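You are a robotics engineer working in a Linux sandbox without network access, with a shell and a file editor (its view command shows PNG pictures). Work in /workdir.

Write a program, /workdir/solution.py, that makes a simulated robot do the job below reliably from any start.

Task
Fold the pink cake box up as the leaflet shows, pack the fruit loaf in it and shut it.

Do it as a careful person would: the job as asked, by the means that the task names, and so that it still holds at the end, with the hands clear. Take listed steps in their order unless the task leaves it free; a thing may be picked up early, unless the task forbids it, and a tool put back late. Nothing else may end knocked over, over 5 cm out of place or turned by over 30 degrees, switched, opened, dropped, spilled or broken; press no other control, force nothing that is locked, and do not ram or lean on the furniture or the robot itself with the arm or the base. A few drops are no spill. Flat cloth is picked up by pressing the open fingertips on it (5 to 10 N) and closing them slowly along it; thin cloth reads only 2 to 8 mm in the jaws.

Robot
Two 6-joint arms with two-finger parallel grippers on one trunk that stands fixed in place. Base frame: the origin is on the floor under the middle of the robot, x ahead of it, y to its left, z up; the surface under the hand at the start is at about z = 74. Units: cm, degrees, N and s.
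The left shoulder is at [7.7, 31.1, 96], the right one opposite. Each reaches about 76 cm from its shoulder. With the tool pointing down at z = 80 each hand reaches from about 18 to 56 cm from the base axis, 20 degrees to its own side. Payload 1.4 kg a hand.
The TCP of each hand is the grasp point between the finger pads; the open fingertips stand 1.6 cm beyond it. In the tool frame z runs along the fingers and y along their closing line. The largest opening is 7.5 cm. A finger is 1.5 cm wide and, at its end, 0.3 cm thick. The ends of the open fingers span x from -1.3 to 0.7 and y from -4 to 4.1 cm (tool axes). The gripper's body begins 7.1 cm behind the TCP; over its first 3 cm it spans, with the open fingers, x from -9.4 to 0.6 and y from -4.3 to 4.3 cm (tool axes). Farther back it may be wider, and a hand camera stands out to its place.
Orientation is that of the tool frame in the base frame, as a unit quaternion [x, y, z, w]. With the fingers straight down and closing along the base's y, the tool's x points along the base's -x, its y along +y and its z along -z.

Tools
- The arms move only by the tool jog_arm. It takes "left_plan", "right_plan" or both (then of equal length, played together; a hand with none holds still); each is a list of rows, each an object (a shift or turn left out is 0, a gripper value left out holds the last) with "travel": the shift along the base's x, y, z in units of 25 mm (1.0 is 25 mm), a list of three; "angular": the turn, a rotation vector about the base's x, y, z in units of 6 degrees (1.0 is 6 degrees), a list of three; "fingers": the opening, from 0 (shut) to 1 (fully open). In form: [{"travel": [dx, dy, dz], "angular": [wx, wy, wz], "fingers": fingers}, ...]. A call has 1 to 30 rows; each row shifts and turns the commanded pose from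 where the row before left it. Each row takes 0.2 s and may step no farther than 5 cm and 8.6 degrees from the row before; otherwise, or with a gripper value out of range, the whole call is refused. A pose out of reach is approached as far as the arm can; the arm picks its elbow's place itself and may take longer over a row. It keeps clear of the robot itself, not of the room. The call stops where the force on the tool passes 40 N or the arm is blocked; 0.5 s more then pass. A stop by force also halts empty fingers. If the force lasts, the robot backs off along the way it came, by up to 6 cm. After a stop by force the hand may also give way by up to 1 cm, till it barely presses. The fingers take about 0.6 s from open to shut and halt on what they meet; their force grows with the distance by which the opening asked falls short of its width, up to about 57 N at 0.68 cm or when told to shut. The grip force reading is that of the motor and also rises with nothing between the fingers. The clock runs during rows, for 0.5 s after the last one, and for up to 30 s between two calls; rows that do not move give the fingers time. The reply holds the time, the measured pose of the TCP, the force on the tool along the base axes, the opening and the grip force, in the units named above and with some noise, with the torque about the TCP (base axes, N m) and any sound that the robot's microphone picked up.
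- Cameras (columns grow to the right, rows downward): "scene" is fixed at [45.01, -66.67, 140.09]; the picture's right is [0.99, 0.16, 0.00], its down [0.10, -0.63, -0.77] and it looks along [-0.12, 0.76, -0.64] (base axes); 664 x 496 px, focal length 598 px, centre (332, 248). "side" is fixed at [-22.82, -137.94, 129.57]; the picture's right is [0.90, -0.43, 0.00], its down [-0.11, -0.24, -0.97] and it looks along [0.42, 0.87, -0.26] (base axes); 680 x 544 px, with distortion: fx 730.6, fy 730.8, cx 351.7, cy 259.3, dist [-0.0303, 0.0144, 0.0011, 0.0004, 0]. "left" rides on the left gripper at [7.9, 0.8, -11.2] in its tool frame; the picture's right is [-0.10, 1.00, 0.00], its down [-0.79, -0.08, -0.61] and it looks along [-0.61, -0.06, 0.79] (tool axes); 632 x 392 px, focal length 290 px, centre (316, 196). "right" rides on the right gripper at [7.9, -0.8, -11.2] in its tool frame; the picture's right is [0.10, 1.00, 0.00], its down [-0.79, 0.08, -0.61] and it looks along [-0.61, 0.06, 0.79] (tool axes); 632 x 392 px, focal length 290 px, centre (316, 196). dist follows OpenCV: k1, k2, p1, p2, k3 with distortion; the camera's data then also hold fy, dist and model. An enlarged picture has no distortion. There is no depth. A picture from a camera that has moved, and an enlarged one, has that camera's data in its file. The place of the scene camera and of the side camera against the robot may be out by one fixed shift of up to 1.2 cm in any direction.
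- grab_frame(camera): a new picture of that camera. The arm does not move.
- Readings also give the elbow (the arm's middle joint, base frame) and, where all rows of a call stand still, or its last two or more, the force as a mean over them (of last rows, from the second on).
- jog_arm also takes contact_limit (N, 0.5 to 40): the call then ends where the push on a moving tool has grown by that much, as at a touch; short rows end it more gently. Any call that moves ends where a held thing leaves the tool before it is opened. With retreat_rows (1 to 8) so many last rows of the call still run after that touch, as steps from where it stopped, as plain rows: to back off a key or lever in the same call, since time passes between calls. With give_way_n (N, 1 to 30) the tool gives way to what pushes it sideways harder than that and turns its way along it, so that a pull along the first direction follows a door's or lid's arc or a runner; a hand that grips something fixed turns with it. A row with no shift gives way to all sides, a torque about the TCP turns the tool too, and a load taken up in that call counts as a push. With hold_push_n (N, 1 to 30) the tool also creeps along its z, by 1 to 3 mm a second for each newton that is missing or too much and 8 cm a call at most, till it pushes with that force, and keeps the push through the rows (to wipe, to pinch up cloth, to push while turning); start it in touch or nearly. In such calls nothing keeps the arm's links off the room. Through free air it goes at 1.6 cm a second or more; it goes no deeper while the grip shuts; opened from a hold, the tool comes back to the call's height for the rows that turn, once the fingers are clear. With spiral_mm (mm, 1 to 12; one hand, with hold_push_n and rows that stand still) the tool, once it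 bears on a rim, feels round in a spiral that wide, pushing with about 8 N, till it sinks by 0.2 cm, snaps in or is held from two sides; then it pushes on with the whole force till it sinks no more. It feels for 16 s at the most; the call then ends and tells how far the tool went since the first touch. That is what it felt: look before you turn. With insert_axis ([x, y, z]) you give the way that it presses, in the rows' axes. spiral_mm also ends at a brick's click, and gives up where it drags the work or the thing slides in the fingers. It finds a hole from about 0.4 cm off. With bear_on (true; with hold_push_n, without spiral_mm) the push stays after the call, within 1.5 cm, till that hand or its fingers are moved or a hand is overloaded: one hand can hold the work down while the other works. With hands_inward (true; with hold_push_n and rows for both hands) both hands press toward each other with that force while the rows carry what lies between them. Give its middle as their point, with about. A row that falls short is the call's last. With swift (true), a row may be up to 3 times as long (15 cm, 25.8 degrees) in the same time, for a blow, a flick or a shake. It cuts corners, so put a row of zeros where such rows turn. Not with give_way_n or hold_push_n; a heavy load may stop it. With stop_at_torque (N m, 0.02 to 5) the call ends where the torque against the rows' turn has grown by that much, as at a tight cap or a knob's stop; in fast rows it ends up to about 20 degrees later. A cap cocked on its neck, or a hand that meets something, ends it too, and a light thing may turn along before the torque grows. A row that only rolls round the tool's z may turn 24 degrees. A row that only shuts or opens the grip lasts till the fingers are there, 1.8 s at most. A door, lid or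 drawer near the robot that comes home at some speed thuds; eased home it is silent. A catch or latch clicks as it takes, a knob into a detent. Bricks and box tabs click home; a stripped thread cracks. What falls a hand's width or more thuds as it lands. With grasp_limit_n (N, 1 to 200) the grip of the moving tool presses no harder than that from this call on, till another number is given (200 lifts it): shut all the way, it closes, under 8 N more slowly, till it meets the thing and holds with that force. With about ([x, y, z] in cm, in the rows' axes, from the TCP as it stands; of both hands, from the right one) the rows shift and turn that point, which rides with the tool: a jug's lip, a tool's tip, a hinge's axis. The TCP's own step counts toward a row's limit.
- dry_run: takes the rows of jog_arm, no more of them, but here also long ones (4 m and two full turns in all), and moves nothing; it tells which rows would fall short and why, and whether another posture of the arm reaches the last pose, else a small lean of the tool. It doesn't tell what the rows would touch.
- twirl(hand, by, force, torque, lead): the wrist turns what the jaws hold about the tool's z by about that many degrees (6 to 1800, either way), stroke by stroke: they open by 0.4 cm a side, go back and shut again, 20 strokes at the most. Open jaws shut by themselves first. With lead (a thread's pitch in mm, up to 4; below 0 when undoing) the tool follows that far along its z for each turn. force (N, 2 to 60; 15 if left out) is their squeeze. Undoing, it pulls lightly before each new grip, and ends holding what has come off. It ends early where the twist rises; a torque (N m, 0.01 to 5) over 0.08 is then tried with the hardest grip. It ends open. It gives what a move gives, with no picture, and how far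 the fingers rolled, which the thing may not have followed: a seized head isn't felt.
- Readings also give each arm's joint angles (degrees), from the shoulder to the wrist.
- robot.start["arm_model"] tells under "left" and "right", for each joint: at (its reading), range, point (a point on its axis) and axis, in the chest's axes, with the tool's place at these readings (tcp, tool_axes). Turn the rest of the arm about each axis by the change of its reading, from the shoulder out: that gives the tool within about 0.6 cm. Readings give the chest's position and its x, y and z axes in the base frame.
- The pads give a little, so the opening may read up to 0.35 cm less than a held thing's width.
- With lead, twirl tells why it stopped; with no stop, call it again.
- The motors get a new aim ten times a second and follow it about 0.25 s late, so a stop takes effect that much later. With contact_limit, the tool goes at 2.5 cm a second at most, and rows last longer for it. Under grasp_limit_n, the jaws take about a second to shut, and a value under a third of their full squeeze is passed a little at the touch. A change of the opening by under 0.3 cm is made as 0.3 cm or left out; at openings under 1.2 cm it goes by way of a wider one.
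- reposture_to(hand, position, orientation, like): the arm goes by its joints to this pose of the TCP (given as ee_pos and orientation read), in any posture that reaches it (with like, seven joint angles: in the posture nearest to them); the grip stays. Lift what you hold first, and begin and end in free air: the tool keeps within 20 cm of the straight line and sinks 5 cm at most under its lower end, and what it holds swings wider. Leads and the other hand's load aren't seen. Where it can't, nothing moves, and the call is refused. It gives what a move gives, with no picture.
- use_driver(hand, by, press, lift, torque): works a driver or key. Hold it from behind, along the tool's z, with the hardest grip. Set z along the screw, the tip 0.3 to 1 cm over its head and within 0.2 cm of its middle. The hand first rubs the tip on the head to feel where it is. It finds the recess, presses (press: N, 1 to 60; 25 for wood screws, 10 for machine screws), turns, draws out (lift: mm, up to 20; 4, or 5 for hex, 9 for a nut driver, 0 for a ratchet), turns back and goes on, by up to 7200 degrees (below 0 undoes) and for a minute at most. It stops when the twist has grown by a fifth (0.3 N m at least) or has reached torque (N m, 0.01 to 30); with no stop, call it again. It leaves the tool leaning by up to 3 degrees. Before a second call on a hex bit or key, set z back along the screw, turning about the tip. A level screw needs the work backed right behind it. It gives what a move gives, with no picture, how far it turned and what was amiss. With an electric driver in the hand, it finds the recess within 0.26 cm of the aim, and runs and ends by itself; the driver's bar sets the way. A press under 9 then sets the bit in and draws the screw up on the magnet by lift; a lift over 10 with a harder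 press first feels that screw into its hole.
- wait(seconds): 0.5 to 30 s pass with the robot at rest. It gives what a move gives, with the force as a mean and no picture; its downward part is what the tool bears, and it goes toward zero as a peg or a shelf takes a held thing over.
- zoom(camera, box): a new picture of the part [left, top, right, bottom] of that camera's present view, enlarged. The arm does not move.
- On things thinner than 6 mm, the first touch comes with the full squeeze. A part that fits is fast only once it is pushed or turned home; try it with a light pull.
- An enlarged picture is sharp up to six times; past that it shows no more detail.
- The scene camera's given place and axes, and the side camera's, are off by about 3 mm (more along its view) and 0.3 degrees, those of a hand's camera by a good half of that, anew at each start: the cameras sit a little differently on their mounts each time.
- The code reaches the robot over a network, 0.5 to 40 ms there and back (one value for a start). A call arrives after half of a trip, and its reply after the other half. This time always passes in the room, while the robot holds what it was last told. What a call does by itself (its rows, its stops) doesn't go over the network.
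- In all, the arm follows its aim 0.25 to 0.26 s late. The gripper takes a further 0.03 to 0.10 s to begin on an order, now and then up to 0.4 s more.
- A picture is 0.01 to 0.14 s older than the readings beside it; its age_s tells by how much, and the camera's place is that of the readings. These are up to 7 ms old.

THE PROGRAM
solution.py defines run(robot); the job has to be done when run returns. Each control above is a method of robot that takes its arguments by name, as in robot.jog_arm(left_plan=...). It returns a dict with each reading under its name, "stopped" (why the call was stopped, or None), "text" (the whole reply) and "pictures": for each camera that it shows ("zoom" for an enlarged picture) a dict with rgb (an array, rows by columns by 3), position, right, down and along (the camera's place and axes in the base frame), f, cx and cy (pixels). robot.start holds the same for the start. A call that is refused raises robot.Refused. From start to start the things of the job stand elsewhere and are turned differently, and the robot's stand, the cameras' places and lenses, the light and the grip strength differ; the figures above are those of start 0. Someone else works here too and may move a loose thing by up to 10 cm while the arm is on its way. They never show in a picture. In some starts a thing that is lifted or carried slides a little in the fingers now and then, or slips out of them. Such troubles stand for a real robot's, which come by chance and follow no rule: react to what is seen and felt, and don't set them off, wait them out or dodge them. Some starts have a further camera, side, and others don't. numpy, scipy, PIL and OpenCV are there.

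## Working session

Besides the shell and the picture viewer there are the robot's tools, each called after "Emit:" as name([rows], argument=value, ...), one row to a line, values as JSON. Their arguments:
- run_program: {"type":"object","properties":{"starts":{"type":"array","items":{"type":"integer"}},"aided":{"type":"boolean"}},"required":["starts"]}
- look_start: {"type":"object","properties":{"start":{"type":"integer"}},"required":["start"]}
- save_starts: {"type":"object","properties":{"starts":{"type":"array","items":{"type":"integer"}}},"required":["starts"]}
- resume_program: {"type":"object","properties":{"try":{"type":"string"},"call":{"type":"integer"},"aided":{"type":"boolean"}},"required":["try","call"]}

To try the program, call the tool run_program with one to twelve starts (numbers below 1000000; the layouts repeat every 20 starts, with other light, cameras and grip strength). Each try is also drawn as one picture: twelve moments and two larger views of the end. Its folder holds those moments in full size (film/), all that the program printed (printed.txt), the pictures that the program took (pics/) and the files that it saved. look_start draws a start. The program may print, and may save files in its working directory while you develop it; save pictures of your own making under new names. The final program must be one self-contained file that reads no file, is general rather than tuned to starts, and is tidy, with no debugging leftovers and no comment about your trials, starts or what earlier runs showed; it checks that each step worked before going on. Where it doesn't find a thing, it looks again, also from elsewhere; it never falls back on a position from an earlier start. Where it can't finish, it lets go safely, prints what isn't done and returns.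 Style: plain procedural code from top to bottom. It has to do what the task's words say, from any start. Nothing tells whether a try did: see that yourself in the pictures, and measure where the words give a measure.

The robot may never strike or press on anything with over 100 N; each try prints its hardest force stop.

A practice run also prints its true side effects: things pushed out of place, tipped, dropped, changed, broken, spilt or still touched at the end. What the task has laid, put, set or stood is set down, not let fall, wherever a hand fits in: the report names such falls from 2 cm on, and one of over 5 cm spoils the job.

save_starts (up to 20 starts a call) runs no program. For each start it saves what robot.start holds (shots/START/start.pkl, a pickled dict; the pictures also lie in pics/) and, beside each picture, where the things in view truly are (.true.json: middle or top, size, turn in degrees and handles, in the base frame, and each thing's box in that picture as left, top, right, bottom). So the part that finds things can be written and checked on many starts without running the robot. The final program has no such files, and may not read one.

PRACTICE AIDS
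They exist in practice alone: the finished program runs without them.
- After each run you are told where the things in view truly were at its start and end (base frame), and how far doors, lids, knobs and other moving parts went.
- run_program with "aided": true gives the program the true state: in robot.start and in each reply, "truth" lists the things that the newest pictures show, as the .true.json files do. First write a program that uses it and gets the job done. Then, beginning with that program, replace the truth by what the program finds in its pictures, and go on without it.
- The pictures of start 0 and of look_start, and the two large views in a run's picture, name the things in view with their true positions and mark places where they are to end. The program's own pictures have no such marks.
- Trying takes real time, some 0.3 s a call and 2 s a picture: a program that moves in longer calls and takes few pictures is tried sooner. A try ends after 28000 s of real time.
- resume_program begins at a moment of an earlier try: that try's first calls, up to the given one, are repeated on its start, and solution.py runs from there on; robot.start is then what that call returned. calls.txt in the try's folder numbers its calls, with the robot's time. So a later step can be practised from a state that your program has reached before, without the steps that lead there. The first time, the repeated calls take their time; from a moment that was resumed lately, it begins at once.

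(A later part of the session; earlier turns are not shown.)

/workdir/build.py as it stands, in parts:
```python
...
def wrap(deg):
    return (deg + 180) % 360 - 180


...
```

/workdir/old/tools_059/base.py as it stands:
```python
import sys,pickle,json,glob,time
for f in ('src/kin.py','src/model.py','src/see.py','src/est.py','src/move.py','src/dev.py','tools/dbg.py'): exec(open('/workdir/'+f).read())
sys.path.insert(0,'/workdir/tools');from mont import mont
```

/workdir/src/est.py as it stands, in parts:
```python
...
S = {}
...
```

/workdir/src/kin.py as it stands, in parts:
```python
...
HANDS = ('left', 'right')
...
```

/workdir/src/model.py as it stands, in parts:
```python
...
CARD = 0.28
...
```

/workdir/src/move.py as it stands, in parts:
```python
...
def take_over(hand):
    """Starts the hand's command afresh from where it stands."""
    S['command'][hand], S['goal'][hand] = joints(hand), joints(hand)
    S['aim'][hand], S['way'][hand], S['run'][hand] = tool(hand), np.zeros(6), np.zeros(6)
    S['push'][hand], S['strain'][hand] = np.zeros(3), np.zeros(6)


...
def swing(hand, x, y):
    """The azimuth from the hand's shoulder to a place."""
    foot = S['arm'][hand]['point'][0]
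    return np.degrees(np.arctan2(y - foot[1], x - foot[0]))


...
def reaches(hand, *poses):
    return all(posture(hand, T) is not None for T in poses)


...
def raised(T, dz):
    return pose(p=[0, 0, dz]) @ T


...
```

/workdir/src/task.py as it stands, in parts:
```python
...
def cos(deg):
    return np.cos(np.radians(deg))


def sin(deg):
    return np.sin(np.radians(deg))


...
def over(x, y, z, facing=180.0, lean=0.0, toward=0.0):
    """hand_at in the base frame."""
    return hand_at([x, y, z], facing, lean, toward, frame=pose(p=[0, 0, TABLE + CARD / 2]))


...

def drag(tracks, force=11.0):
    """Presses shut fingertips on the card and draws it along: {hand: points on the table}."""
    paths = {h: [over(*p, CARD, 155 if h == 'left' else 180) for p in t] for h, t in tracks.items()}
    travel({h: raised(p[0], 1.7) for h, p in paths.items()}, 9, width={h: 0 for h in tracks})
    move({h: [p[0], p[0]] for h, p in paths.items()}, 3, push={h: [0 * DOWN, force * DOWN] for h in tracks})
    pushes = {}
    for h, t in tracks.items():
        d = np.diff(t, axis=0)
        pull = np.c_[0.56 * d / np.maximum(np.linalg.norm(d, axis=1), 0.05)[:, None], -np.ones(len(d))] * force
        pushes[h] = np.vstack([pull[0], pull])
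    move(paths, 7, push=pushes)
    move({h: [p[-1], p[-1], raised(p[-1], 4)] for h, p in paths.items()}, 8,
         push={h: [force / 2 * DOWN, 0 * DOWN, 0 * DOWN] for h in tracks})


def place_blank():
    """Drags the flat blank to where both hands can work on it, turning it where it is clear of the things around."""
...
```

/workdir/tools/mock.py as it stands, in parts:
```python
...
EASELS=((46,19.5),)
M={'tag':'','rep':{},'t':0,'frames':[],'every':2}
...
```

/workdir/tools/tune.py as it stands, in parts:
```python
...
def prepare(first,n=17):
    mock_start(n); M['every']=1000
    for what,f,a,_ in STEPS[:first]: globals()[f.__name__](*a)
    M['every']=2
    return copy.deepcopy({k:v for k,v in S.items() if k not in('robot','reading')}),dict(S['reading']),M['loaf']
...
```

```bash
cd /workdir && cat tools/base.py; cat tools/mock.py; cat tools/m.py; cat mk.sh
```

```text
import sys,pickle,json,glob,time,os
exec(compile(''.join(open('/workdir/src/%s.py'%f).read() for f in ('kin','model','see','est','find','move','task')),'build','exec'))
np.set_printoptions(precision=2, suppress=True, linewidth=200)
sys.path.insert(0,'/workdir/tools');from mont import mont
# offline kinematic stand-in: exec after tools/base.py and task files
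from scipy.spatial import ConvexHull
def boxpts(x,y,z): return np.array([(a,b,c) for a in x for b in y for c in z],float)
def hand_parts(h,w):
    P={}
    for s in (1,-1):
        lev=lambda z,x0,t: boxpts([x0,0.6],[s*w/2,s*(w/2+t)],[z])
        P['f%+d'%s]=np.vstack([lev(1.6,-0.85,0.3),lev(-2.4,-5.6,1.5)])
        P['u%+d'%s]=np.vstack([lev(-2.4,-5.6,1.5),lev(-3.7,-9.4,2.0),lev(-6.3,-9.4,2.3)])
    P['rail']=boxpts([-9.4,0.8],[-4.4,4.4],[-8.6,-6.3])
    a=np.arange(8)*np.pi/4
    P['cyl']=np.array([(-4.4+3.1*np.cos(t),3.1*np.sin(t),z) for t in a for z in (-8.6,-17)])
    P['plug']=boxpts([-9.6,-6],[-1.5,1.5],[-12,-8.6])
    y=0.8 if h=='left' else -0.8
    P['boom']=boxpts([-1.5,8],[min(0,y)-0.5,max(0,y)+0.5],[-13,-12]); P['cam']=boxpts([7.2,10.4],[y-1.3,y+1.3],[-14,-10.7])
    return P
def solid(V,step=0.7):
    H=ConvexHull(V); E={tuple(sorted((s[i],s[j]))) for s in H.simplices for i,j in((0,1),(1,2),(0,2))}
    pts=np.vstack([np.linspace(V[i],V[j],int(np.linalg.norm(V[i]-V[j])/step)+2) for i,j in E])
    return np.unique(H.equations.round(5),axis=0),pts
_c={}
def hand_solids(h,w):
    k=(h,round(w*2)/2)
    if k not in _c: _c[k]={n:solid(V) for n,V in hand_parts(*k).items()}
    return _c[k]
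PS={n:solid(np.array([(x,y,z) for x,y in p['poly'] for z in (-.14,.14)]),0.5) for n,p in PANELS.items()}
def gap(A,TA,B,TB):
    T=np.linalg.inv(TB)@TA; P=apply(T,A[1]); d=(P@B[0][:,:3].T+B[0][:,3]).max(1).min()
    if d>4: return d
    P=apply(np.linalg.inv(T),B[1]); return min(d,(P@A[0][:,:3].T+A[0][:,3]).max(1).min())
def caps(h,q):
    T,_,p=forward(S['arm'][h],q,True); wr=apply(T,[-4.4,0,-17])
    return {'upper':(p[1],p[2],4.0),'fore':(p[2],p[3],4.0),'wrist':(p[3],p[4],3.8),'neck':(p[4],wr,3.5)}
EASELS=((46,19.5),)
M={'tag':'','rep':{},'t':0,'frames':[],'every':2}
def note(k,v,what):
    r=M['rep'].setdefault(M['tag'],{})
    if k not in r or v<r[k][0]: r[k]=(v,what)
def easel_dist(E):
    return min(np.linalg.norm(np.maximum(np.c_[x0-E[:,0],y0-0.2*np.maximum(E[:,0]-x0,0)-E[:,1],E[:,2]-100.5],0),axis=1).min() for x0,y0 in EASELS)
def check(q,w,c=''):
    T={h:forward(S['arm'][h],q[h]) for h in HANDS}; H={h:hand_solids(h,w[h]) for h in HANDS}
    W={h:np.vstack([apply(T[h],s[1]) for s in H[h].values()]) for h in HANDS}
    C={h:{n:(np.linspace(a,b,12),r) for n,(a,b,r) in caps(h,q[h]).items()} for h in HANDS}
    if np.linalg.norm(T['left'][:3,3]-T['right'][:3,3])<34:
        note(c+'hands',*min((gap(a,T['left'],b,T['right']),m+'/'+n) for m,a in H['left'].items() for n,b in H['right'].items()))
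    for h,o in (HANDS,HANDS[::-1]):
        for n,(P,r) in C[h].items():
            note(c+'arms',np.linalg.norm(P[:,None]-W[o][None,::3],axis=2).min()-r,h[0]+n+'/hand')
            for m,(Q,r2) in C[o].items(): note(c+'arms',np.linalg.norm(P[:,None]-Q[None],axis=2).min()-r-r2,h[0]+n+'/'+m)
        A=np.vstack([W[h]]+[P-[r,0,0] for n,(P,r) in C[h].items() if n in('wrist','neck')])
        note(c+'ped',np.maximum(A[:,0]-16,np.maximum(A[:,2]-88,82-A[:,2])).min(),h[0])
        if not c:
            for n,(E,r) in {'hand':(W[h],0),**C[h]}.items(): note('easel',easel_dist(E)-r,h[0]+n)
        if not c: note('table',*min((apply(T[h],s[1])[:,2].min()-74,h[0]+n) for n,s in H[h].items() if n[0]!='f'))
def mock_follow(goals,widths=None,strains=None,free=False,rest=1,**o):
    n=len(next(iter(goals.values()))); widths=widths or {}
    for i in range(n):
        for h in goals:
            q=S['goal'][h]=np.array(goals[h][i]); c=q+(strains[h][i] if strains else 0); rg=S['arm'][h]['range']
            room=np.minimum(c-rg[:,0],rg[:,1]-c)+[0,0,-5,0,0,M.get('j6',6)]; note('limit',room.min(),h[0]+'j%d'%(room.argmin()+1))
            if h in widths: S['width'][h]=widths[h][i]
            S['command'][h]=c
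        if i%M['every']==0 or i==n-1:
            check(S['goal'],S['width'])
            if any(np.abs(S['command'][h]-S['goal'][h]).max()>1 for h in HANDS): check(S['command'],S['width'],'C')
    M['t']+=0.2*(n+rest)+0.5
    for h in goals: set_reading(h)
def set_reading(h):
    T=forward(S['arm'][h],S['goal'][h]); r=S['reading']
    r[h+'_ee_pos']=T[:3,3]; r[h+'_orientation']=Rot.from_matrix(T[:3,:3]).as_quat(); r[h+'_width']=S['width'][h]
    j=np.zeros(7); j[JOINTS]=S['goal'][h]; r[h+'_joint angles']=j
def touching(margin=0.3):
    out=[]
    for h in HANDS:
        T=forward(S['arm'][h],S['goal'][h])
        for n,F in frames().items():
            d,m=min((gap(a,T,PS[n],F),m) for m,a in hand_solids(h,S['width'][h]).items())
            if d<margin: out.append('%s%s/%s %.1f'%(h[0],m,n,d))
    return out
def picture(name,views=((25,-60),(10,0),(89,-90)),size=420,span=44):
    ims=[]
    for el,az in views:
        e=turn([0,0,1],az)@turn([0,1,0],-el); R=box()[:3,:3]@e; c=box()[:3,3]+[0,0,8]
        pr=lambda P:np.int32(np.c_[(P-c)@R[:,1],-(P-c)@R[:,2]]*size/span+size/2)
        im=np.full((size,size,3),255,np.uint8); items=[]
        for n,F in frames().items():
            P=apply(F,np.c_[PANELS[n]['poly'],np.zeros(len(PANELS[n]['poly']))]); items.append((P,(200,170,255)))
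        for h,col in zip(HANDS,((200,140,100),(110,180,110))):
            T=forward(S['arm'][h],S['goal'][h]); items+=[(apply(T,V),col) for V in hand_parts(h,S['width'][h]).values()]
            for a,b,r in caps(h,S['goal'][h]).values(): cv2.line(im,*map(tuple,pr(np.array([a,b]))),(225,225,225),int(2*r*size/span))
        for P,col in sorted(items,key=lambda i:(i[0]@R[:,0]).mean()):
            u=cv2.convexHull(pr(P)); o=im.copy(); cv2.fillPoly(o,[u],col); im=cv2.addWeighted(o,.7,im,.3,0); cv2.polylines(im,[u],True,(40,40,40))
        ims.append(im)
    im=np.hstack(ims); cv2.putText(im,name,(5,15),0,.5,(0,0,0)); M['frames'].append(im); cv2.imwrite('/workdir/v/m.png',np.vstack(M['frames']))
def mock_start(n=17,place=None,loaf=None):
    st=pickle.load(open('/workdir/shots/%d/start.pkl'%n,'rb'))
    class Refused(Exception): pass
    class R: start=st
    R.Refused=Refused
    start_estimate(); start_motion(R); S['clicks']=2; S['reading']=dict(st); M['t']=0; M['rep']={}
    T={t['name']:t for f in glob.glob('/workdir/shots/%d/pics/*.true.json'%n) for t in json.load(open(f))['things']}
    b=T['pink cake box']; S['x'][:3]=place or (*b['centre'][:2],b['yaw'])
    M['loaf']=loaf or (*T['fruit loaf']['centre'][:2],T['fruit loaf']['yaw'])
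def mock_grip(rest=3,**w):
    for h in HANDS:
        if h in w: S['width'][h]=w[h]; set_reading(h)
LIM={'Chands':3.5,'Carms':5,'Cped':2.5,'hands':3.5,'arms':5,'ped':2.5,'table':1,'limit':10,'easel':2.5}
def say(tag,touch=False,always=False):
    r=M['rep'].pop(M['tag'],{})
    bad=' '.join('%s %.1f %s;'%(k,*v) for k,v in r.items() if v[0]<LIM[k])
    if bad or always: print('%-22s t%.0f'%(tag,M['t']),bad,'|' if touch else '',', '.join(touching()) if touch else '')
    if tag in M.get('draw',()): picture(tag)
follow=mock_follow; grip=mock_grip
def wait(s): M['t']+=s
def settle(*a,**k): pass
def look(*a,**k): return [None]
def find_box(views=()):
    if not views:
        x,y,z=32, np.clip(S['x'][1], -5, 8), 16
        travel({'left': over(x, y + 14, z), 'right': over(x, y - 14, z)}, z)
def begin(): pass
def grab(*a,**k): return None
def see_loaf(*a): return (*M['loaf'],0)
def require(fact,trouble): pass
def opening(hand):
    w=S['width'][hand]
    return 0.85 if w==0 and np.linalg.norm(tip(hand)-[-2.6,-4.75,3.4])<1.5 else w
_put=put_loaf
def put_loaf(T,w):
    _put(T,w); M['loaf']=(*apply(T,TIP)[:2],180)
def traced(f):
    def g(*a,**k):
        M['depth']=M.get('depth',0)+1
        try: return f(*a,**k)
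        finally:
            M['depth']-=1
            if not M['depth']:
                fr=sys._getframe(1); say(' %s:%d'%(fr.f_code.co_name,fr.f_lineno),M.get('touch'),M.get('touch'))
    return g
move=traced(move); travel=traced(travel)

def easel_gap(B):
    P=np.vstack([apply(F,PS[n][1]) for n,F in frames(np.r_[B,S['x'][3:]]).items()]); z=P[:,2]-74
    return easel_dist(P)
_slide=slide_held
def slide_held(hand,*stops):
    st=np.vstack([S['x'][:3],stops])
    note('easel',min(easel_gap(p) for a,b in zip(st,st[1:]) for p in np.linspace(a,b,7)[1:]),'box'); _slide(hand,*stops)
# m.py start first last [touch]
exec(open('/workdir/tools/base.py').read()); exec(open('/workdir/tools/mock.py').read())
M['draw']=os.environ.get('D','').split(',')
first,last=int(sys.argv[2]),int(sys.argv[3])
for n in eval('['+sys.argv[1]+']'):
    print('START',n); mock_start(n)
    if last<=3: EASELS=({12:(46,19.5),8:(49.5,20),3:(46,29),2:(47,42),0:(67,16),9:(64,17),15:(55,18.5),7:(51,31),14:(55,26),17:(56,25),1:(55,30),16:(54,29)}.get(n,(56,30)),)
    for k,(what,f,a,_) in enumerate(STEPS[:last]):
        M['touch']=len(sys.argv)>4 and k>=first; M['every']=2 if k>=first else 1000
        if last>3 and k>=first: print('--',k,what,'t%.0f'%M['t'],S['x'][:3])
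        try: globals()[f.__name__](*a)
        except Failed as e: print('FAILED',k,what,e); break
#!/bin/bash
# mk.sh final | mk.sh 'python lines for the dev build'
cd /workdir; cat src/kin.py src/model.py src/see.py src/est.py src/find.py src/move.py src/task.py > build.py
if [ "$1" != final ]; then cat src/dev.py >> build.py; echo -e "$1" >> build.py; [ -n "$2" ] && cat "$2" >> build.py; fi
python3 -m py_compile build.py && cp build.py solution.py
```

```bash
cd /workdir && sed -n 330,745p src/task.py
```

```text
    def spot(z):
        return hand_at([-3, 2.9, z], 180, 35, 95)
    travel({'left': spot(7), 'right': pusher(-18, 8)}, 10, width={'left': 0, 'right': 0})
    look('left', 'right', front=(0, 70))
    require(angle('front') > 14, 'the front wall stays flat')
    move({'left': spot(1.5), 'right': pusher(-17, 2.5)}, 8, free=True)
    press('left', spot(0.25), 20)
    move({'right': [pusher(-5.15 - r * cos(a), r * sin(a)) for a, r in ((22, 8), (50, 7.6), (70, 7.5), (91, 7.5))]}, 6)
    for step in ((30, 19, 2.4, 40, 10), (55, 44, 2.4, 36, 10), (80, 69, 2.5, 32, 10), (100, 87, 2.6, 28, 12)):
        roll(*step)
    let_go('left', 1)
    move({'left': [hand_at([-3, 7, 7], 180, 33, 95), hand_at([-3, 16, 10], 180)]}, free=True)
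    for step in ((118, 88, 2.6, 18, 13), (135, 88, 2.7, 8, 11), (150, 88, 3.2, 0, 8), (152, 88, 4.3, 0, 6), (155, 88, 5.3, 0, 5)):
        roll(*step)
    move({'right': pusher(-3.3, 0.3, 3.0, 0)}, 2, width={'right': 3.0}, push={'right': 6 * DOWN})
    require(tip('right')[2] < 2, 'the inner wall does not roll over')


def lock_front():
    """Squeezes the double wall gently and strokes it down, so that the tabs find their slots, then presses on its top;
    again till both tabs have clicked."""
    for _ in range(4):
        if tip('right')[2] > 2:
            travel({'right': on_wall(7.5)}, 7.5, width={'right': 5})
            move({'right': [on_wall(3), on_wall(0.3)]}, 6, width={'right': [5, 3]}, free=True)
        move({'right': on_wall(1.8)}, 2, width={'right': 2.0})
        for width in (1.65, 1.3, 0.95):
            grip(2, right=width)
        move({'right': on_wall(1.0)}, 2, push={'right': 5 * DOWN})
        for width in (0.6, 1.3, 3):
            grip(2, right=width)
        expect(3, front=90, top=80, inner=100, sideL=89, sideR=89, fearL=90, fearR=90)
        loosen((0.5, 2))
        move({'right': on_wall(7.5)}, 6, free=True)
        grip(right=0)
        look('right')
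        press('right', on_wall(5.7), 20)
        move({'right': [on_wall(5.7), on_wall(7.5), on_wall(7.5)]}, 8, width={'right': [0, 0, 3]})
        if S['clicks'] >= 2:
            expect(1, front=90, top=89, inner=91)
            return
    raise Failed('the tabs do not click into their slots')


def fold_front():
    if S['clicks'] >= 2 and angle('front') > 80:
        return
    if angle('front') <= 14:
        crease_front()
    turn_to_front()
    if angle('front') < 75 or angle('top') + angle('inner') < 150:
        roll_front()
    lock_front()


def fold_back_ear(s):
    """Pushes a back ear round with the left fingertips, well past square: one that juts out would jam the back wall."""
    name, path = named('bear', s), []
    if angle(name) > 85:
        return
    hold_front(FOR_BACK_EAR[s])
    for a in np.linspace(angle(name) - 22, 170 + 5 * (angle(name) > 75), 10):
        along, normal = np.array([-sin(a), cos(a)]), np.array([cos(a), sin(a)])
        p = np.array([7.65, 4.82]) + np.interp(a, [0, 150], [4.3, 3.2]) * along + [1.5, 0.5] * normal
        path.append(hand_at([s * p[0], p[1], 3.8], 180, 52, 100.5 + 5.5 * s))
    travel({'left': path[0]}, 7.5, width={'left': 0})
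    move({'left': path}, 6)
    settle('left', 'right')
    wait(8)
    move({'left': path[:2:-1] + [raised(path[3], 4)]}, 8)
    settle('right')
    expect(6, **{name: 90})
    loosen((0.5, 1.5))
    look('left', 'right', **{name: (-40, 120)})
    require(angle(name) > 85, 'the ear stays at %.0f degrees' % angle(name))


def above_lid():
    return hand_at([-7.5, 12, 21], 180, 17, 105)


def survey_lid(**ranges):
    travel({'left': above_lid()}, 20, width={'left': 7.5})
    look('left', 'right', **ranges)


def raise_back():
    """Tips the tray up by its front wall, so that the left hand gets under the lid and can push the back wall upright."""
    def behind(tip_by, a, r):
        return hand_at(apply(np.linalg.inv(box()) @ tipped(tip_by), [-2, 5.15 + r * cos(a), r * sin(a)]), 180, 55, 111)
    if angle('back') > 32:
        return
    hold_front(FOR_BACK)
    hold = np.linalg.inv(box()) @ S['aim']['right']
    travel({'left': hand_at([-2, 14, 8], 180, 55, 111)}, 8, width={'left': 0})
    move({'left': hand_at([-2, 27, 8], 180, 55, 111)}, 18, free=True)
    move({'right': [tipped(t) @ hold for t in (0, 10, 20, 30, 38)]}, 8, free=True)
    steps = ((38, -22, 19), (38, -8, 16), (28, 14, 16), (14, 36, 15.5), (0, 60, 14), (0, 75, 11), (0, 88, 9), (0, 97, 9))
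    move({'right': [tipped(t) @ hold for t, _, _ in steps], 'left': [behind(*step) for step in steps]}, 8)
    wait(8)
    move({'left': [behind(0, 70, 11), behind(0, 40, 15), behind(0, 25, 20)]}, 8)
    grip(right=3)
    move({'right': on_wall(8)}, 8, free=True)
    expect(5, back=47)
    loosen((0.5, 2), lid=2)
    survey_lid(back=(0, 70), lid=(0, 70))
    require(angle('back') > 32, 'the back wall stays at %.0f degrees' % angle('back'))


def fold_wing(s):
    """Grips a wing's front edge and rolls it far over, so that it springs back to square."""
    name = named('wing', s)

    def at(back, wing, y=16.3):
        F = panel_frames(box(), {'back': back, 'lid': angle('lid'), name: wing})[name]
        return hand_at([3.3, 0, CARD / 2], 180, 5, 0, frame=F @ pose([[s, 0, 0], [0, 0, 1], [0, -s, 0]], [7.22 * s, y, 0]))
    if angle(name) > 85:
        return
    hold_front(FOR_WING[s])
    first, last = max(angle(name), 12), 158 if angle(name) < 40 else 164
    travel({'left': at(angle('back'), first, 23)}, 20, width={'left': 5})
    look('left', 'right')
    back = angle('back')
    move({'left': [at(back, first, 23), at(back, first)]}, 6, free=True)
    pinch_card('left', 'the wing')
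    move({'left': [at(back - 3, a) for a in np.linspace(first, last, 14)[1:]]}, 6)
    wait(8)
    move({'left': [at(back - 3, a) for a in np.linspace(last, 92, 6)[1:]]}, 6)
    grip(left=3)
    move({'left': at(back - 3, 92, 24)}, 8, free=True)
    expect(5, flap=-5, **{name: 92})
    loosen((0.3, 1), back=4)
    survey_lid(back=(20, 60), **{name: (0, 110)})
    require(angle(name) > 85, 'the wing stays at %.0f degrees' % angle(name))


def fold_flap():
    """Grips the flap and folds it just past square: it has to keep its spring, which holds the lid shut."""
    def at(back, flap, r=1.3):
        F = panel_frames(box(), {'back': back, 'lid': angle('lid'), 'flap': flap})['flap']
        return hand_at([-1, 0, r + CARD / 2], 180, 12, 180, frame=F @ pose(turn([1, 0, 0], -90), [0, 19.8, 0]))
    if angle('flap') > 48:
        return
    hold_front(FOR_LID)
    first = max(angle('flap'), 0)
    travel({'left': at(angle('back'), first, 6.5)}, 18, width={'left': 6})
    look('left', 'right')
    back = angle('back')
    move({'left': [at(back, first, 6.5), at(back, first)]}, 6, free=True)
    pinch_card('left', 'the flap')
    leave_front()
    move({'left': [at(*p) for p in np.linspace((back, first), (24, 113), 10)[1:]]}, 6)
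    wait(8)
    move({'left': [at(*p) for p in np.linspace((24, 113), (back, 66), 5)[1:]]}, 6)
    grip(left=3)
    move({'left': at(back, 66, 7)}, 8, free=True)
    expect(5, flap=65)
    loosen((1, 3), back=3)
    travel({'left': above_lid()}, 20, width={'left': 7.5})
    travel({'right': on_wall(10)}, 10)
    look('left', 'right', back=(20, 60), flap=(0, 90))
    require(angle('flap') > 48, 'the flap stays at %.0f degrees' % angle('flap'))


def on_lid(back, lid, y, z, slant, finger, tilt):
    """The left hand's pose with one fingertip at a place (y, z) in the lid's frame. The fingers slant against the lid,
    and the hand tilts toward the robot."""
    F, ref = panel_frames(box(), {'back': back, 'lid': lid})['lid'], TIP + [0.6, finger, 0]
    return hand_at([0, y, z], 180, 90 + slant, 90, ref, F) @ hinge(ref, [0, 1, 0], -tilt)


def on_flap(back, lid, flap, r, tilt, slant=90.0):
    """The pose of the left hand, opened to JAWS, with one fingertip on the flap, r from its crease, and the other on the
    lid, or off it where the slant is limited."""
    y, z = 19.8 + r * cos(flap) + CARD / 2 * sin(flap), CARD / 2 * (1 - cos(flap)) + r * sin(flap)
    return on_lid(back, lid, y, z, min(slant, np.degrees(np.arccos(z / JAWS))), -JAWS / 2, tilt)


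def watching():
    """Where the right hand's camera sees the box from the front, clear of the left hand."""
    return hand_at([-3, -16.5, 5], 183, 48, -87)


def shut_lid():
    """Takes the corner of lid and flap between the open fingers, bends the flap in, brings it down inside the front wall
    and presses the lid home. The flap is bent as little as will do, since only its spring holds the lid shut;
    the right camera follows the box, which may slide meanwhile."""
    def bring(turned, flap, r):
        back = min(np.interp(turned, [back0 + lid0, 90 + 1.3 * lid0], [back0, 90]), np.interp(turned, [136, 145], [90, 86]))
        force, along = np.interp(flap, [65, 112], [0.8, 3]), min(turned, 118)
        move({'left': on_flap(back, turned - back, flap, r, tilt, 0.4 * turned + 5)}, 4,
             push={'left': box()[:3, 1:3] @ [-force * cos(along), -force * sin(along)]})
        expect(6, back=back, lid=turned - back, flap=flap)
        if turned > 130:
            settle('left', within=0.2)
        else:
            loosen((0.2, 1))
            attempt(look, 'right')
    if angle('back') + angle('lid') > 172:
        return
    require(angle('lid') < 40, 'the lid has sprung open, and its wings now catch on the back ears')
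    if not is_at(FOR_LID, 1.5):
        hold_front(FOR_LID)
        leave_front()
    tilt = next((t for t in range(15, 30, 2) if reaches('left', on_flap(86, 66, 111, 3.3, t - 3))), 30)
    travel({'right': watching()}, 10, width={'right': 7.5})
    if angle('lid') < 15:
        travel({'left': above_lid()}, 20)
        travel({'left': raised(on_flap(86, 66, 111, 3.3, tilt), 1)}, 18)
        look('left', 'right')
    survey_lid()
    back0, lid0, flap0 = angle('back'), angle('lid'), angle('flap')
    travel({'left': on_flap(back0, lid0, flap0 - 45, 4.8, tilt, 22)}, 18, width={'left': JAWS})
    move({'left': on_flap(back0, lid0, flap0 - 4, 3.6, tilt, 0.4 * (back0 + lid0) + 5)}, 4, free=True)
    for turned in (56, 66, 78, 92, 107, 122):
        if turned > back0 + lid0 + 5:
            bring(turned, min(flap0 + 1.3 * (turned - back0 - lid0), 95), 3.6)
    for more in (0, 8, 16):
        for turned, flap, r in ((136, 103, 3.6), (145, 113, 3.6), (152, 114, 3.3), (159, 114, 2.8)):
            bring(turned, flap + more, r)
        if tool('left')[2, 3] - S['aim']['left'][2, 3] < 0.6:
            break
    else:
        raise Failed('the flap stands on the front wall')
    path = [on_lid(88, turned - 88, 14.7, 0, slant, 3.5, tilt) for turned, slant in ((163, 70), (165, 86), (173, 95), (182, 104))]
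    move({'left': path}, 3, width={'left': 7}, push={'left': np.outer([3, 3.5, 6, 10], DOWN)}, ref=TIP + [0.6, 3.5, 0])
    wait(8)
    let_go('left', 9)
    expect(3, back=88, lid=92, flap=88)
    loosen((0.6, 2))
    survey_lid(back=(20, 92), lid=(0, 96))
    require(angle('back') + angle('lid') > 172, 'the lid does not stay shut')


# ---------------------------------------------------------------- the loaf

PARKING = (50.0, -25.5)


def find_loaf():
    """Where the loaf lies (x, y, yaw), by the camera that shows it best; the hands look about for it if none does."""
    for x, y in ((None, None), (33, -18), (28, -2), (30, -32), (42, -24)):
        if x:
            travel({'right': over(x, y, 17), 'left': aside('left')}, 17)
        seen = [see_loaf(grab(name)) for name in S['robot'].start['pictures'] if name != 'left' or x]
        seen = min(filter(None, seen), key=lambda s: s[3], default=None)
        if seen and seen[3] < 5:
            return seen[:3]
    raise Failed('the loaf is not to be seen')


def loaf_frame(x, y, yaw, z=0.0):
    return pose(turn([0, 0, 1], yaw), [x, y, TABLE + CARD / 2 + z])


def take_loaf(x, y, yaw):
    """Goes over the loaf, looking till it lies still between the open fingers, and grips it lightly across its middle.
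    Returns where it lies and the hand's pose in that frame."""
    for _ in range(6):
        home = swing('right', x, y) + 180
        yaw = home + (yaw - home + 90) % 180 - 90
        holds = [hand_at([0.6, 0, 0.8 + 0.03 * lean], 0, lean, home - yaw, frame=pose(p=[0, 0, CARD / 2])) for lean in range(0, 40, 5)]
        hold = next((H for H in holds if reaches('right', *(loaf_frame(x, y, yaw, z) @ H for z in (0, 9)))), holds[-1])
        travel({'right': loaf_frame(x, y, yaw, 7) @ hold}, 8.5, width={'right': 7.5})
        settle('right')
        seen = see_loaf(grab('right')) or (*find_loaf(), 9)
        spin = (seen[2] - yaw + 90) % 180 - 90
        moved = np.hypot(seen[0] - x, seen[1] - y) + abs(spin) / 10
        x, y, yaw = seen[0], seen[1], yaw + spin
        if moved < 1.5 and seen[3] < 3:
            break
    else:
        raise Failed('the loaf is not seen clearly')
    move({'right': [loaf_frame(x, y, yaw, z) @ hold for z in (4, 0)]}, 6, free=True)
    settle('right')
    grip(9, right=0, grasp_limit_n=3.5)
    holding_loaf()
    return (x, y, yaw), hold


def holding_loaf():
    S['loaded'] = 3 < opening('right') < 5.8
    require(S['loaded'], 'the loaf is not in the fingers')


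def put_loaf(T, width):
    holding_loaf()
    move({'right': T}, 5, free=True)
    grip(4, right=width, grasp_limit_n=200)
    S['loaded'] = False
    move({'right': raised(T, 8)}, 7, free=True)


def park_loaf():
    """Sets the loaf down at the far right, clear of the folding."""
    place = find_loaf()
    if np.hypot(place[0] - PARKING[0], place[1] - PARKING[1]) < 2.5:
        return
    (x, y, yaw), hold = take_loaf(*place)
    upright = hold[2, 2] < -0.999
    goal = (*PARKING, 180 if upright else yaw + swing('right', *PARKING) - swing('right', x, y))
    move({'right': [loaf_frame(x, y, yaw, 1.3) @ hold, loaf_frame(*goal, 1.3) @ hold]}, 8, free=True)
    put_loaf(loaf_frame(*goal, 0.1) @ hold, 7.5)
    seen = see_loaf(grab('right'))
    require(seen and np.hypot(seen[0] - PARKING[0], seen[1] - PARKING[1]) < 3, 'the loaf is not where it was put')


def loaf_is_in():
    travel({'right': hand_at([0, 0, 9.5], 180)}, 9, width={'right': 7.5})
    seen = see_loaf(look('right')[0], CARD)
    if not seen:
        return False
    x, y, _ = apply(np.linalg.inv(box()), [*seen[:2], TABLE])
    return abs(x) < 2.3 and abs(y) < 2.2 and seen[3] < 4


def pack_loaf():
    """Carries the loaf low to the box, lifts it over the front wall and sets it down inside."""
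    def within(z):
        return loaf_frame(*apply(box(), [0, 0.1, 0])[:2], S['x'][2] + 180, z) @ hold
    if not is_at(FOR_LID, 4):
        hold_front(FOR_LID)
        leave_front()
    travel({'left': aside('left')}, 19)
    if S['again'] and loaf_is_in():
        return
    (x, y, yaw), hold = take_loaf(*find_loaf())
    near = loaf_frame(x, y, yaw, 1.5) @ hold
    if apply(np.linalg.inv(box()), [x, y, TABLE])[1] < -12:
        lifted, near = near, loaf_frame(*apply(box(), [1, -11.5, 0])[:2], S['x'][2] + 180, 1.5) @ hold
        move({'right': [lifted, near]}, 8, free=True)
        holding_loaf()
    move({'right': [raised(near, 5.5), within(7)]}, 8, free=True)
    settle('right')
    put_loaf(within(0.4), 5.7)
    require(loaf_is_in(), 'the loaf does not lie in the box')


# ---------------------------------------------------------------- the job

def clear_hands():
    """Sets down what is carried, opens the fingers and draws both hands back."""
    for hand in HANDS:
        take_over(hand)
    if S['loaded']:
        drop = max(0.0, apply(tool('right'), TIP)[2] - TABLE - 1.2)
        attempt(move, {'right': raised(S['aim']['right'], -drop)}, 3, contact_limit=10)
        S['loaded'] = False
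    attempt(grip, 4, grasp_limit_n=200, **{h: min(opening(h) + 2, 7.5) for h in HANDS})
    for hand in HANDS:
        for shift in (-3 * S['aim'][hand][:3, 2], -3 * S['aim'][hand][:3, 2], -4 * DOWN, -4 * DOWN):
            if apply(S['aim'][hand], TIP)[2] < TABLE + 17:
                attempt(move, {hand: pose(p=shift) @ S['aim'][hand]}, 8)
        attempt(anchor, hand)


def attempt(action, *arguments, **options):
    """Does an action; returns what went wrong, or None."""
    try:
        action(*arguments, **options)
    except (Failed, S['robot'].Refused, np.linalg.LinAlgError) as trouble:
        return str(trouble) or 'the robot refused'


def begin():
    """Finds how the cameras sit on the hands, and where the blank lies."""
    pictures = S['robot'].start['pictures']
    for hand in HANDS:
        calibrate_mount(hand, pictures[hand])
    find_box([view_of(name, pic) for name, pic in pictures.items()])
    for hand in HANDS:
        S['aim'][hand] = tool(hand)


# What each step is called, what does it, and the creases that it moves with the ranges that they may then be in.
STEPS = [('find the blank', begin, (), {}),
         ('put the loaf aside', park_loaf, (), {}),
         ('place the blank', place_blank, (), {}),
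         ('fold the right side up', fold_side, (1,), {'sideR': (0, 110)}),
         ('fold the left side up', fold_side, (-1,), {'sideL': (0, 110)}),
         ('turn the right front ear in', fold_front_ear, (1,), {'fearR': (-40, 110)}),
         ('turn the left front ear in', fold_front_ear, (-1,), {'fearL': (-40, 110)}),
         ('fold and lock the front wall', fold_front, (), {'front': (0, 92), 'top': (0, 92), 'inner': (0, 112)}),
         ('turn the left back ear in', fold_back_ear, (-1,), {'bearL': (-40, 120)}),
         ('turn the right back ear in', fold_back_ear, (1,), {'bearR': (-40, 120)}),
         ('fold the back wall up', raise_back, (), {'back': (0, 70), 'lid': (0, 70)}),
         ('fold the left wing in', fold_wing, (-1,), {'back': (20, 60), 'wingL': (0, 110)}),
         ('fold the right wing in', fold_wing, (1,), {'back': (20, 60), 'wingR': (0, 110)}),
         ('fold the flap in', fold_flap, (), {'back': (20, 60), 'flap': (-12, 90)}),
         ('pack the loaf', pack_loaf, (), {}),
         ('shut the lid', shut_lid, (), {'back': (20, 92), 'lid': (0, 96), 'flap': (20, 100)})]


def do_step(action, arguments, ranges):
    """Does a step, with a fresh look and a new try when it goes wrong. Returns the last trouble, or None."""
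    S['again'] = False
    trouble = attempt(action, *arguments)
    for _ in range(4):
        if not trouble:
            break
        S['again'] = True
        clear_hands()
        trouble = attempt(find_box, **ranges) or attempt(action, *arguments)
    return trouble


def run(robot):
    start_estimate()
    start_motion(robot)
    for k, (what, *step) in enumerate(STEPS):
        trouble = do_step(*step)
        if trouble:
            clear_hands()
            print('Could not %s: %s. Not done: %s.' % (what, trouble, ', '.join(s[0] for s in STEPS[k:])))
            return
    print('The box is folded, packed and shut.')
```

```bash
cd /workdir && cat > tools/mcb.py <<'EOF'
# mcb.py n seed : Monte Carlo of place_blank over blank places, with uneven drags
exec(open('/workdir/tools/tune.py').read())
import collections,traceback
n=int(sys.argv[1]); rng=np.random.default_rng(int(sys.argv[2])); wide=len(sys.argv)>3
LAY=[(44.7,6.9,-161),(25.1,16.9,-28),(42.2,16.2,-52),(32.2,19.6,-97),(46.2,22.1,177),(46.1,16.9,-83),(38,15.2,-89),(41.9,6.2,-88),(31.9,8.3,-175),(38.6,9.2,171),(42.2,12.1,-116),(35.8,15.4,-114),(33.1,9.8,-123),(40.8,23.2,28),(36.1,15.7,-2),(30.6,15.3,-166),(28.7,17.2,-23),(37.4,1.9,-100),(41,21.3,1),(37.2,20.6,-104)]
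saved=prepare(2); EASELS=((70,40),)
M['every']=3
_fb=find_box
def find_box(views=(),**k):
    d=S['x'][:3]-M['was']; d[2]=wrap(d[2])
    S['x'][:3]=M['was']+d*rng.uniform(0.5,1.15)+rng.normal(size=3)*np.array([.08,.08,.5])*(np.linalg.norm(d[:2])+abs(d[2])/10)
    M['was']=S['x'][:3].copy(); M['hist'].append(M['was'].round(0)); _fb()
fails=0; cnt=[]
for i in range(n):
    S.update(copy.deepcopy(saved[0])); S['reading']=dict(saved[1]); M['rep']={}
    S['x'][17:59]=rng.normal(size=42)*np.sqrt(np.diag(S['P']))[17:59]
    for h in HANDS: take_over(h)
    S['x'][:3]=LAY[i%20]
    if wide:
        a=rng.uniform(0,6.28); S['x'][:3]+=[*(rng.uniform(3,10)*np.array([np.cos(a),np.sin(a)])),rng.uniform(-180,180)]
    M['was']=S['x'][:3].copy(); M['hist']=[M['was'].round(0)]; err=''
    try: place_blank()
    except Failed as e: err=str(e); fails+=1
    cnt.append(len(M['hist'])-1)
    lim={'Chands':3.2,'Carms':4,'Cped':0.5,'hands':3.2,'arms':4,'ped':1.5,'table':1,'limit':3}
    bad=' '.join('%s %.1f %s;'%(k,*v) for k,v in M['rep'].get('',{}).items() if v[0]<lim.get(k,-9))
    if err or bad: print(i,err,bad,' '.join(str(tuple(int(v) for v in h)) for h in M['hist'][:6]))
print('fails',fails,'of',n,'drags',np.bincount(cnt))
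EOF
(timeout 550 python3 tools/mcb.py 100 0 > /tmp/a.txt 2>&1 &) ; timeout 550 python3 tools/mcb.py 100 1 wide > /tmp/b.txt 2>&1; sleep 5; cat /tmp/a.txt | cut -c1-220; echo; cat /tmp/b.txt | cut -c1-220
```

```text
1  hands 2.6 rail/rail; Chands 3.0 rail/rail; (25, 17, -28) (35, -1, -41) (34, -1, -94) (38, -1, -89) (39, -1, -90)
5  arms 2.8 lwrist/wrist; Carms 3.2 lwrist/wrist; (46, 17, -83) (41, 8, -86) (39, -1, -97) (39, -1, -91)
13 the right hand does not reach [47.  -0.9 77.6]  (41, 23, 28) (41, 11, 40) (39, 8, 39)
14  Cped 0.2 r; Chands 3.1 rail/rail; hands 3.0 rail/rail; (36, 16, -2) (39, 2, -1) (36, -1, -36) (34, 0, -60) (37, -1, -88) (38, -1, -89)
21  Cped -0.1 r; hands 3.1 rail/rail; (25, 17, -28) (31, 8, -34) (36, 4, -31) (34, -2, -71) (36, -1, -83) (38, -1, -85)
24  hands 2.7 rail/rail; (46, 22, 177) (36, -1, 199) (36, 3, 260) (39, -1, 273)
32  table 0.9 ru+1; (33, 10, -123) (37, 5, -120) (38, -1, -84) (39, -1, -88)
34  ped 1.1 r; Cped 0.2 r; (36, 16, -2) (38, 6, -12) (36, 1, -47) (34, 0, -81) (38, 0, -84) (39, -1, -90)
38  Cped 0.1 r; (41, 21, 1) (40, 4, 5) (35, -3, -62) (39, -2, -78) (39, -1, -87)
40  hands 3.0 rail/rail; (45, 7, -161) (39, 3, -159) (35, 4, -116) (38, -1, -98) (39, 0, -89)
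42  ped 0.9 r; Cped -1.4 r; (42, 16, -52) (39, 3, -44) (35, 2, -81) (38, -1, -87)
53  hands 3.1 rail/rail; (41, 23, 28) (38, 0, 19) (35, -3, -16) (35, -2, -47) (34, 0, -83) (39, -1, -87)
55 the left hand does not reach [48.9  7.8 77.6]  (31, 15, -166) (41, -1, -157)
58 the right hand does not reach [48.7 -2.2 77.6]  (41, 21, 1) (41, 7, 3)
61  Cped 0.4 r; hands 2.6 rail/rail; Chands 2.9 rail/rail; (25, 17, -28) (39, -1, -20) (34, -3, -69) (40, 0, -87) (39, 0, -89)
76  ped 1.2 r; Cped -1.0 r; (29, 17, -23) (33, 6, -27) (36, -3, -77) (38, -2, -89) (39, 0, -89)
78  Cped -0.3 r; (41, 21, 1) (38, 2, -15) (33, -2, -74) (37, -1, -89) (38, 0, -89)
82  ped 1.1 r; Cped -1.0 r; (42, 16, -52) (38, 7, -37) (35, 2, -71) (39, -1, -91)
86  table 0.2 ru-1; (38, 15, -89) (38, 9, -85) (39, 1, -89) (39, -1, -88)
88  hands 3.1 rail/rail; (32, 8, -175) (38, 3, -177) (36, 3, -132) (34, 2, -93) (38, 0, -87)
94  ped 0.9 r; table 0.1 ru+1; Carms 3.7 rwrist/hand; Cped -1.3 r; (36, 16, -2) (39, 2, 3) (36, 0, -38) (33, -2, -91) (40, -1, -94)
96 the right hand does not reach [47.5 -6.  77.6]  (29, 17, -23) (40, 3, -22)
98  Cped 0.3 r; (41, 21, 1) (36, 6, -7) (35, -1, -39) (34, -1, -69) (40, 0, -87)
fails 4 of 100 drags [ 0  8 21 25 25 19  2]

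1  ped 1.1 l; (22, 12, 104) (35, 5, 107) (36, 6, 138) (37, 5, 168) (37, 4, 199) (36, 4, 234)
4  Cped 0.5 l; (53, 20, 208) (44, 9, 206) (37, 0, 213) (35, 2, 257) (37, 0, 265) (39, 0, 268)
10  Cped 0.4 r; (42, 9, -283) (39, 4, -285) (38, -8, -349) (38, -5, -351) (36, -4, -397) (34, -1, -450)
15  table 0.6 lu+1; Cped 0.1 r; (24, 16, 1) (34, 3, -8) (34, -3, -63) (39, 0, -89)
17 the right hand does not reach [46.  -0.8 79.9]  (33, -6, -261) (37, -4, -258)
18  table 0.5 lu-1; (33, 18, 161) (33, 8, 152) (36, 4, 150) (37, 4, 183) (36, 3, 211) (35, 2, 264)
21  table 0.1 ru+1; (24, 8, -119) (36, 3, -119) (37, -1, -93) (38, -1, -93)
23 the right hand does not reach [48.4 -6.  77.6]  (39, 23, -258) (40, 3, -279)
25  table 0.2 ru+1; Cped -0.2 r; (40, 10, 17) (38, 4, 17) (34, -1, -14) (34, -2, -56) (37, 0, -92) (39, -1, -91)
27 the left hand does not reach [49.4  4.5 77.6]  (49, 5, -101)
38  ped 1.3 r; Cped -0.8 r; (35, 19, 66) (36, 12, 53) (37, 5, 51) (37, -5, -15) (35, -3, -67) (41, 0, -92)
39  Cped -0.2 r; (36, 30, 33) (35, 0, 25) (35, -2, -11) (35, -3, -59) (38, 0, -83) (39, 0, -88)
43  arms 3.3 lwrist/wrist; Carms 3.5 lwrist/wrist; hands 2.3 rail/rail; Chands 2.7 rail/rail; (35, 22, -120) (36, 4, -123) (39, -1, -82) (39, -1, -88)
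45 the right hand does not reach [49.4 -6.9 77.6]  (50, 8, -23) (41, 2, -16)
51 the right hand does not reach [48.5 -1.4 77.6]  (41, 19, -58) (41, 8, -47)
53  Carms 3.9 lwrist/wrist; Chands 3.0 rail/rail; (45, 28, -147) (41, 15, -168) (38, 3, -170) (36, 4, -112) (37, 0, -99) (39, 0, -90)
54  arms 3.0 lwrist/wrist; Carms 3.5 lwrist/wrist; hands 0.7 rail/rail; Chands 1.9 rail/rail; (40, 18, 117) (36, 0, 116) (38, 5, 162) (38, 5, 204) (36, 3, 244) (39, -1, 267)
55  ped 1.4 r; table 0.8 ru+1; Cped -1.4 r; (35, 15, -24) (40, 0, -30) (35, -2, -68) (38, -2, -88) (39, -1, -90)
57 the right hand does not reach [50.9 -3.1 77.6]  (44, 6, -47)
58  table 0.5 ru-1; Cped -0.5 r; (32, 20, 9) (40, -1, 12) (37, -1, -13) (36, -3, -53) (34, -1, -87) (38, -1, -88)
61  table 0.1 ru+1; (22, 19, -7) (36, 0, 2) (34, -3, -50) (35, -2, -77) (38, -1, -86)
65 the left hand does not reach [52.6 14.4 77.6]  (53, 14, -261)
68 the left hand does not reach [45.7  1.8 79.9] table 0.7 ru-1; (35, 6, -273)
70  Cped 0.4 r; (38, 13, -31) (37, 6, -24) (34, -2, -82) (38, -1, -93)
74  Cped 0.2 r; (30, 18, 87) (35, 13, 91) (36, 3, 84) (37, -4, 37) (36, -4, 5) (35, -3, -25)
77 the right hand does not reach [48.5 -3.2 77.6]  (41, 6, 42)
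80 the right hand does not reach [45.2 -1.2 79.9]  (39, 0, -248)
81  Cped 0.2 r; (29, 23, -25) (37, 10, -32) (38, 3, -32) (34, -2, -79) (37, -2, -83) (39, -1, -89)
86  Cped -0.9 r; (41, 18, 25) (40, 10, 32) (39, 3, 31) (38, 0, -7) (35, -3, -52) (34, -1, -86)
96  table 0.9 lu+1; (24, 15, 38) (34, 3, 31) (35, -3, 7) (34, -3, -36) (34, -2, -62) (39, -1, -85)
99  Cped 0.3 r; (31, 26, -25) (39, 7, 11) (35, -4, -42) (34, -2, -71) (39, -1, -89)
fails 10 of 100 drags [ 6  4 11 21 18 14 19  3  4]
```

```bash
cd /workdir && cp -r src old/src_100 && python3 - <<'EOF'
s=open('src/task.py').read()
a='''def drag(tracks, force=11.0):
    """Presses shut fingertips on the card and draws it along: {hand: points on the table}."""
    paths = {h: [over(*p, CARD, 155 if h == 'left' else 180) for p in t] for h, t in tracks.items()}
'''
b='''def along_table(hand, track):
    """The poses of a hand whose fingertips follow points on the card; it leans to its shoulder as far as its reach needs."""
    for lean in range(0, 40, 8):
        path = [over(*p, CARD, 155 if hand == 'left' else 180, lean, swing(hand, *p) + 180) for p in track]
        if reaches(hand, *(raised(T, 5) for T in path)):
            break
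    return path


def drag(tracks, force=11.0):
    """Presses shut fingertips on the card and draws it along: {hand: points on the table}."""
    paths = {h: along_table(h, t) for h, t in tracks.items()}
'''
assert a in s
open('src/task.py','w').write(s.replace(a,b))
s=open('tools/mcb.py').read()
s=s.replace("fails=0; cnt=[]","""lim={'Chands':3.2,'Carms':4,'Cped':-0.5,'hands':3.2,'arms':4,'ped':0.5,'limit':3}
def say(tag,*a):
    r=M['rep'].pop('',{})
    M['bad']+=''.join('%s %s %.1f %s;'%(tag,k,*v) for k,v in r.items() if v[0]<lim.get(k,-9))
fails=0; cnt=[]""")
s=s.replace("M['rep']={}\n","M['rep']={}; M['bad']=''\n")
import re
s=re.sub(r"    lim=\{'Chands.*\n    bad=.*\n","    bad=M['bad']\n",s)
open('tools/mcb.py','w').write(s)
EOF
(timeout 550 python3 tools/mcb.py 100 0 > /tmp/a.txt 2>&1 &) ; timeout 550 python3 tools/mcb.py 100 1 wide > /tmp/b.txt 2>&1; sleep 5; cat /tmp/a.txt | cut -c1-260; echo; cat /tmp/b.txt | cut -c1-260; grep -n "drag(\|find_box(\|travel({other" src/task.py | head; cat src/kin.py src/model.py src/see.py src/est.py src/find.py src/move.py | wc -l
```

```text
1   drag:959 hands 2.7 rail/rail; drag:960 hands 2.6 rail/rail; drag:960 Chands 3.0 rail/rail; drag:966 hands 2.6 rail/rail; (25, 17, -28) (35, -1, -41) (34, -1, -94) (38, -1, -89) (39, -1, -90)
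5   drag:959 arms 3.2 lwrist/wrist; drag:960 arms 3.2 lwrist/wrist; drag:960 Carms 3.3 lwrist/wrist; drag:966 arms 3.2 lwrist/wrist; drag:966 Carms 3.8 lwrist/wrist; drag:967 arms 3.6 lwrist/wrist; drag:967 Carms 3.7 lwrist/wrist; find_box:121 arms 3.4 lwrist/
13   drag:966 Cped -1.2 r; (41, 23, 28) (41, 11, 40) (39, 8, 39) (37, -2, 6) (36, -4, -25) (33, -2, -69)
14   drag:966 Cped -0.9 r; (36, 16, -2) (36, 8, -2) (36, -1, -48) (34, -1, -90) (39, -1, -90)
44   find_box:121 hands 3.1 rail/rail; find_box:121 hands 3.1 rail/rail; (46, 22, 177) (38, 2, 162) (36, 3, 200) (35, 3, 244) (38, -1, 275) (39, -1, 272)
49   drag:966 Chands 3.0 rail/rail; (39, 9, 171) (37, 3, 169) (36, 5, 228) (35, 3, 258) (39, -1, 271)
62   drag:966 Cped -1.2 r; (42, 16, -52) (39, 8, -46) (35, -1, -88) (38, 0, -91)
74   drag:966 Cped -1.7 r; drag:967 Cped -0.8 r; (36, 16, -2) (40, 5, -7) (34, -3, -54) (35, -1, -85) (38, -1, -92)
78   drag:959 hands 2.7 rail/rail; drag:960 hands 2.7 rail/rail; drag:966 hands 2.7 rail/rail; (41, 21, 1) (39, 9, -13) (37, 3, -15) (35, -1, -47) (35, -1, -71) (39, 0, -87)
94   drag:959 hands 2.7 rail/rail; drag:960 hands 2.7 rail/rail; drag:960 Chands 2.9 rail/rail; drag:966 hands 2.7 rail/rail; drag:959 hands 2.9 rail/rail; drag:960 hands 2.9 rail/rail; drag:960 Chands 3.0 rail/rail; drag:966 hands 2.9 rail/rail; (36, 16, -2) 
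95   drag:966 Chands 2.8 rail/rail; (31, 15, -166) (35, 6, -165) (37, 4, -131) (36, 3, -107) (38, 1, -95) (38, 0, -92)
fails 0 of 100 drags [ 0  5 15 26 30 19  4  0  1]

23 the left hand does not reach [44.8  1.7 84.9]  (31, 17, 77) (38, 5, 79) (38, -2, 36)
24   drag:959 hands 1.6 rail/rail; drag:959 arms 2.3 lwrist/wrist; drag:960 hands 1.5 rail/rail; drag:960 arms 2.3 lwrist/wrist; drag:960 Chands 1.9 rail/rail; drag:960 Carms 2.4 lwrist/wrist; drag:966 hands 1.5 rail/rail; drag:966 arms 2.3 lwrist/wrist; drag:
27   drag:966 hands 2.3 rail/rail; drag:967 hands 2.7 rail/rail; find_box:121 hands 2.8 rail/rail; drag:966 hands 2.5 rail/rail; drag:967 hands 2.9 rail/rail; find_box:121 hands 2.9 rail/rail; drag:966 hands 2.6 rail/rail; drag:967 hands 2.6 rail/rail; find_bo
41   drag:959 ped 0.0 l; drag:960 ped -0.1 l; drag:966 ped -0.1 l; drag:966 hands 3.2 rail/rail; drag:967 hands 3.2 rail/rail; (19, 16, 85) (35, 4, 90) (37, 5, 110) (38, 5, 139) (38, 5, 183) (35, 3, 221)
42   drag:966 Chands 3.0 rail/rail; (45, 18, 40) (40, 5, 50) (39, -1, 5) (35, -3, -27) (35, -3, -55) (35, -1, -85)
48   drag:959 hands 2.3 rail/rail; drag:959 arms 2.2 lwrist/wrist; drag:960 hands 2.4 rail/rail; drag:960 arms 2.3 lwrist/wrist; drag:960 Chands 2.5 rail/rail; drag:960 Carms 2.3 lwrist/wrist; drag:966 hands 2.3 rail/rail; drag:966 arms 2.2 lwrist/wrist; drag:
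49   drag:966 Chands 2.8 rail/rail; (43, 9, 172) (38, 2, 178) (35, 2, 226) (35, 2, 250) (38, 1, 261) (38, 0, 266)
55   drag:966 hands 2.9 rail/rail; drag:967 hands 2.9 rail/rail; find_box:121 hands 3.0 rail/rail; drag:966 hands 2.3 rail/rail; drag:967 hands 2.3 rail/rail; find_box:121 hands 2.4 rail/rail; drag:966 hands 2.1 rail/rail; drag:967 hands 2.1 rail/rail; find_bo
74   drag:966 hands 2.5 rail/rail; drag:967 hands 2.5 rail/rail; find_box:121 hands 2.9 rail/rail; drag:966 Chands 2.9 rail/rail; (43, 8, -154) (39, 4, -159) (36, 2, -111) (38, 0, -93)
76   drag:960 hands 3.1 rail/rail; drag:966 hands 3.1 rail/rail; drag:959 hands 3.2 rail/rail; drag:960 hands 3.1 rail/rail; drag:966 hands 3.1 rail/rail; (23, 19, 118) (30, 7, 117) (35, 3, 113) (38, 4, 161) (37, 5, 219) (35, 2, 275)
81 the right hand does not reach [43.5 -1.4 84.9]  (25, 26, -203) (37, 0, -211) (36, 4, -178)
83   drag:966 Cped -0.8 r; drag:967 Cped -1.2 r; (26, 26, -15) (29, 8, -13) (39, 5, -15) (35, -1, -38) (34, 0, -66) (36, 0, -82)
89   drag:966 hands 3.1 rail/rail; drag:967 hands 3.1 rail/rail; find_box:121 hands 2.9 rail/rail; drag:966 hands 3.2 rail/rail; drag:967 hands 3.2 rail/rail; find_box:121 hands 3.2 rail/rail; (43, 16, 49) (39, 4, 57) (35, -2, 11) (35, -3, -33) (34, -1, -86) (
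95   drag:966 hands 2.5 rail/rail; drag:966 Chands 2.4 rail/rail; drag:967 hands 2.8 rail/rail; find_box:121 hands 2.9 rail/rail; (33, 23, -31) (35, 7, -35) (34, -2, -89) (39, -1, -95) (39, -1, -92)
fails 2 of 100 drags [ 0  2  9 17 23 17 21  9  2]
75:def find_box(views=(), **ranges):
96:def drag(tracks, force=11.0):
125:            travel({other(hand): aside(other(hand))})
126:            drag({hand: np.linspace(start, start + shift / 0.9, 5)})
131:            drag({h: here + steps * (there - here) / 0.85 + (spoke * np.exp(1j * lead * steps)).view(float)
134:        find_box()
708:    find_box([view_of(name, pic) for name, pic in pictures.items()])
860
```

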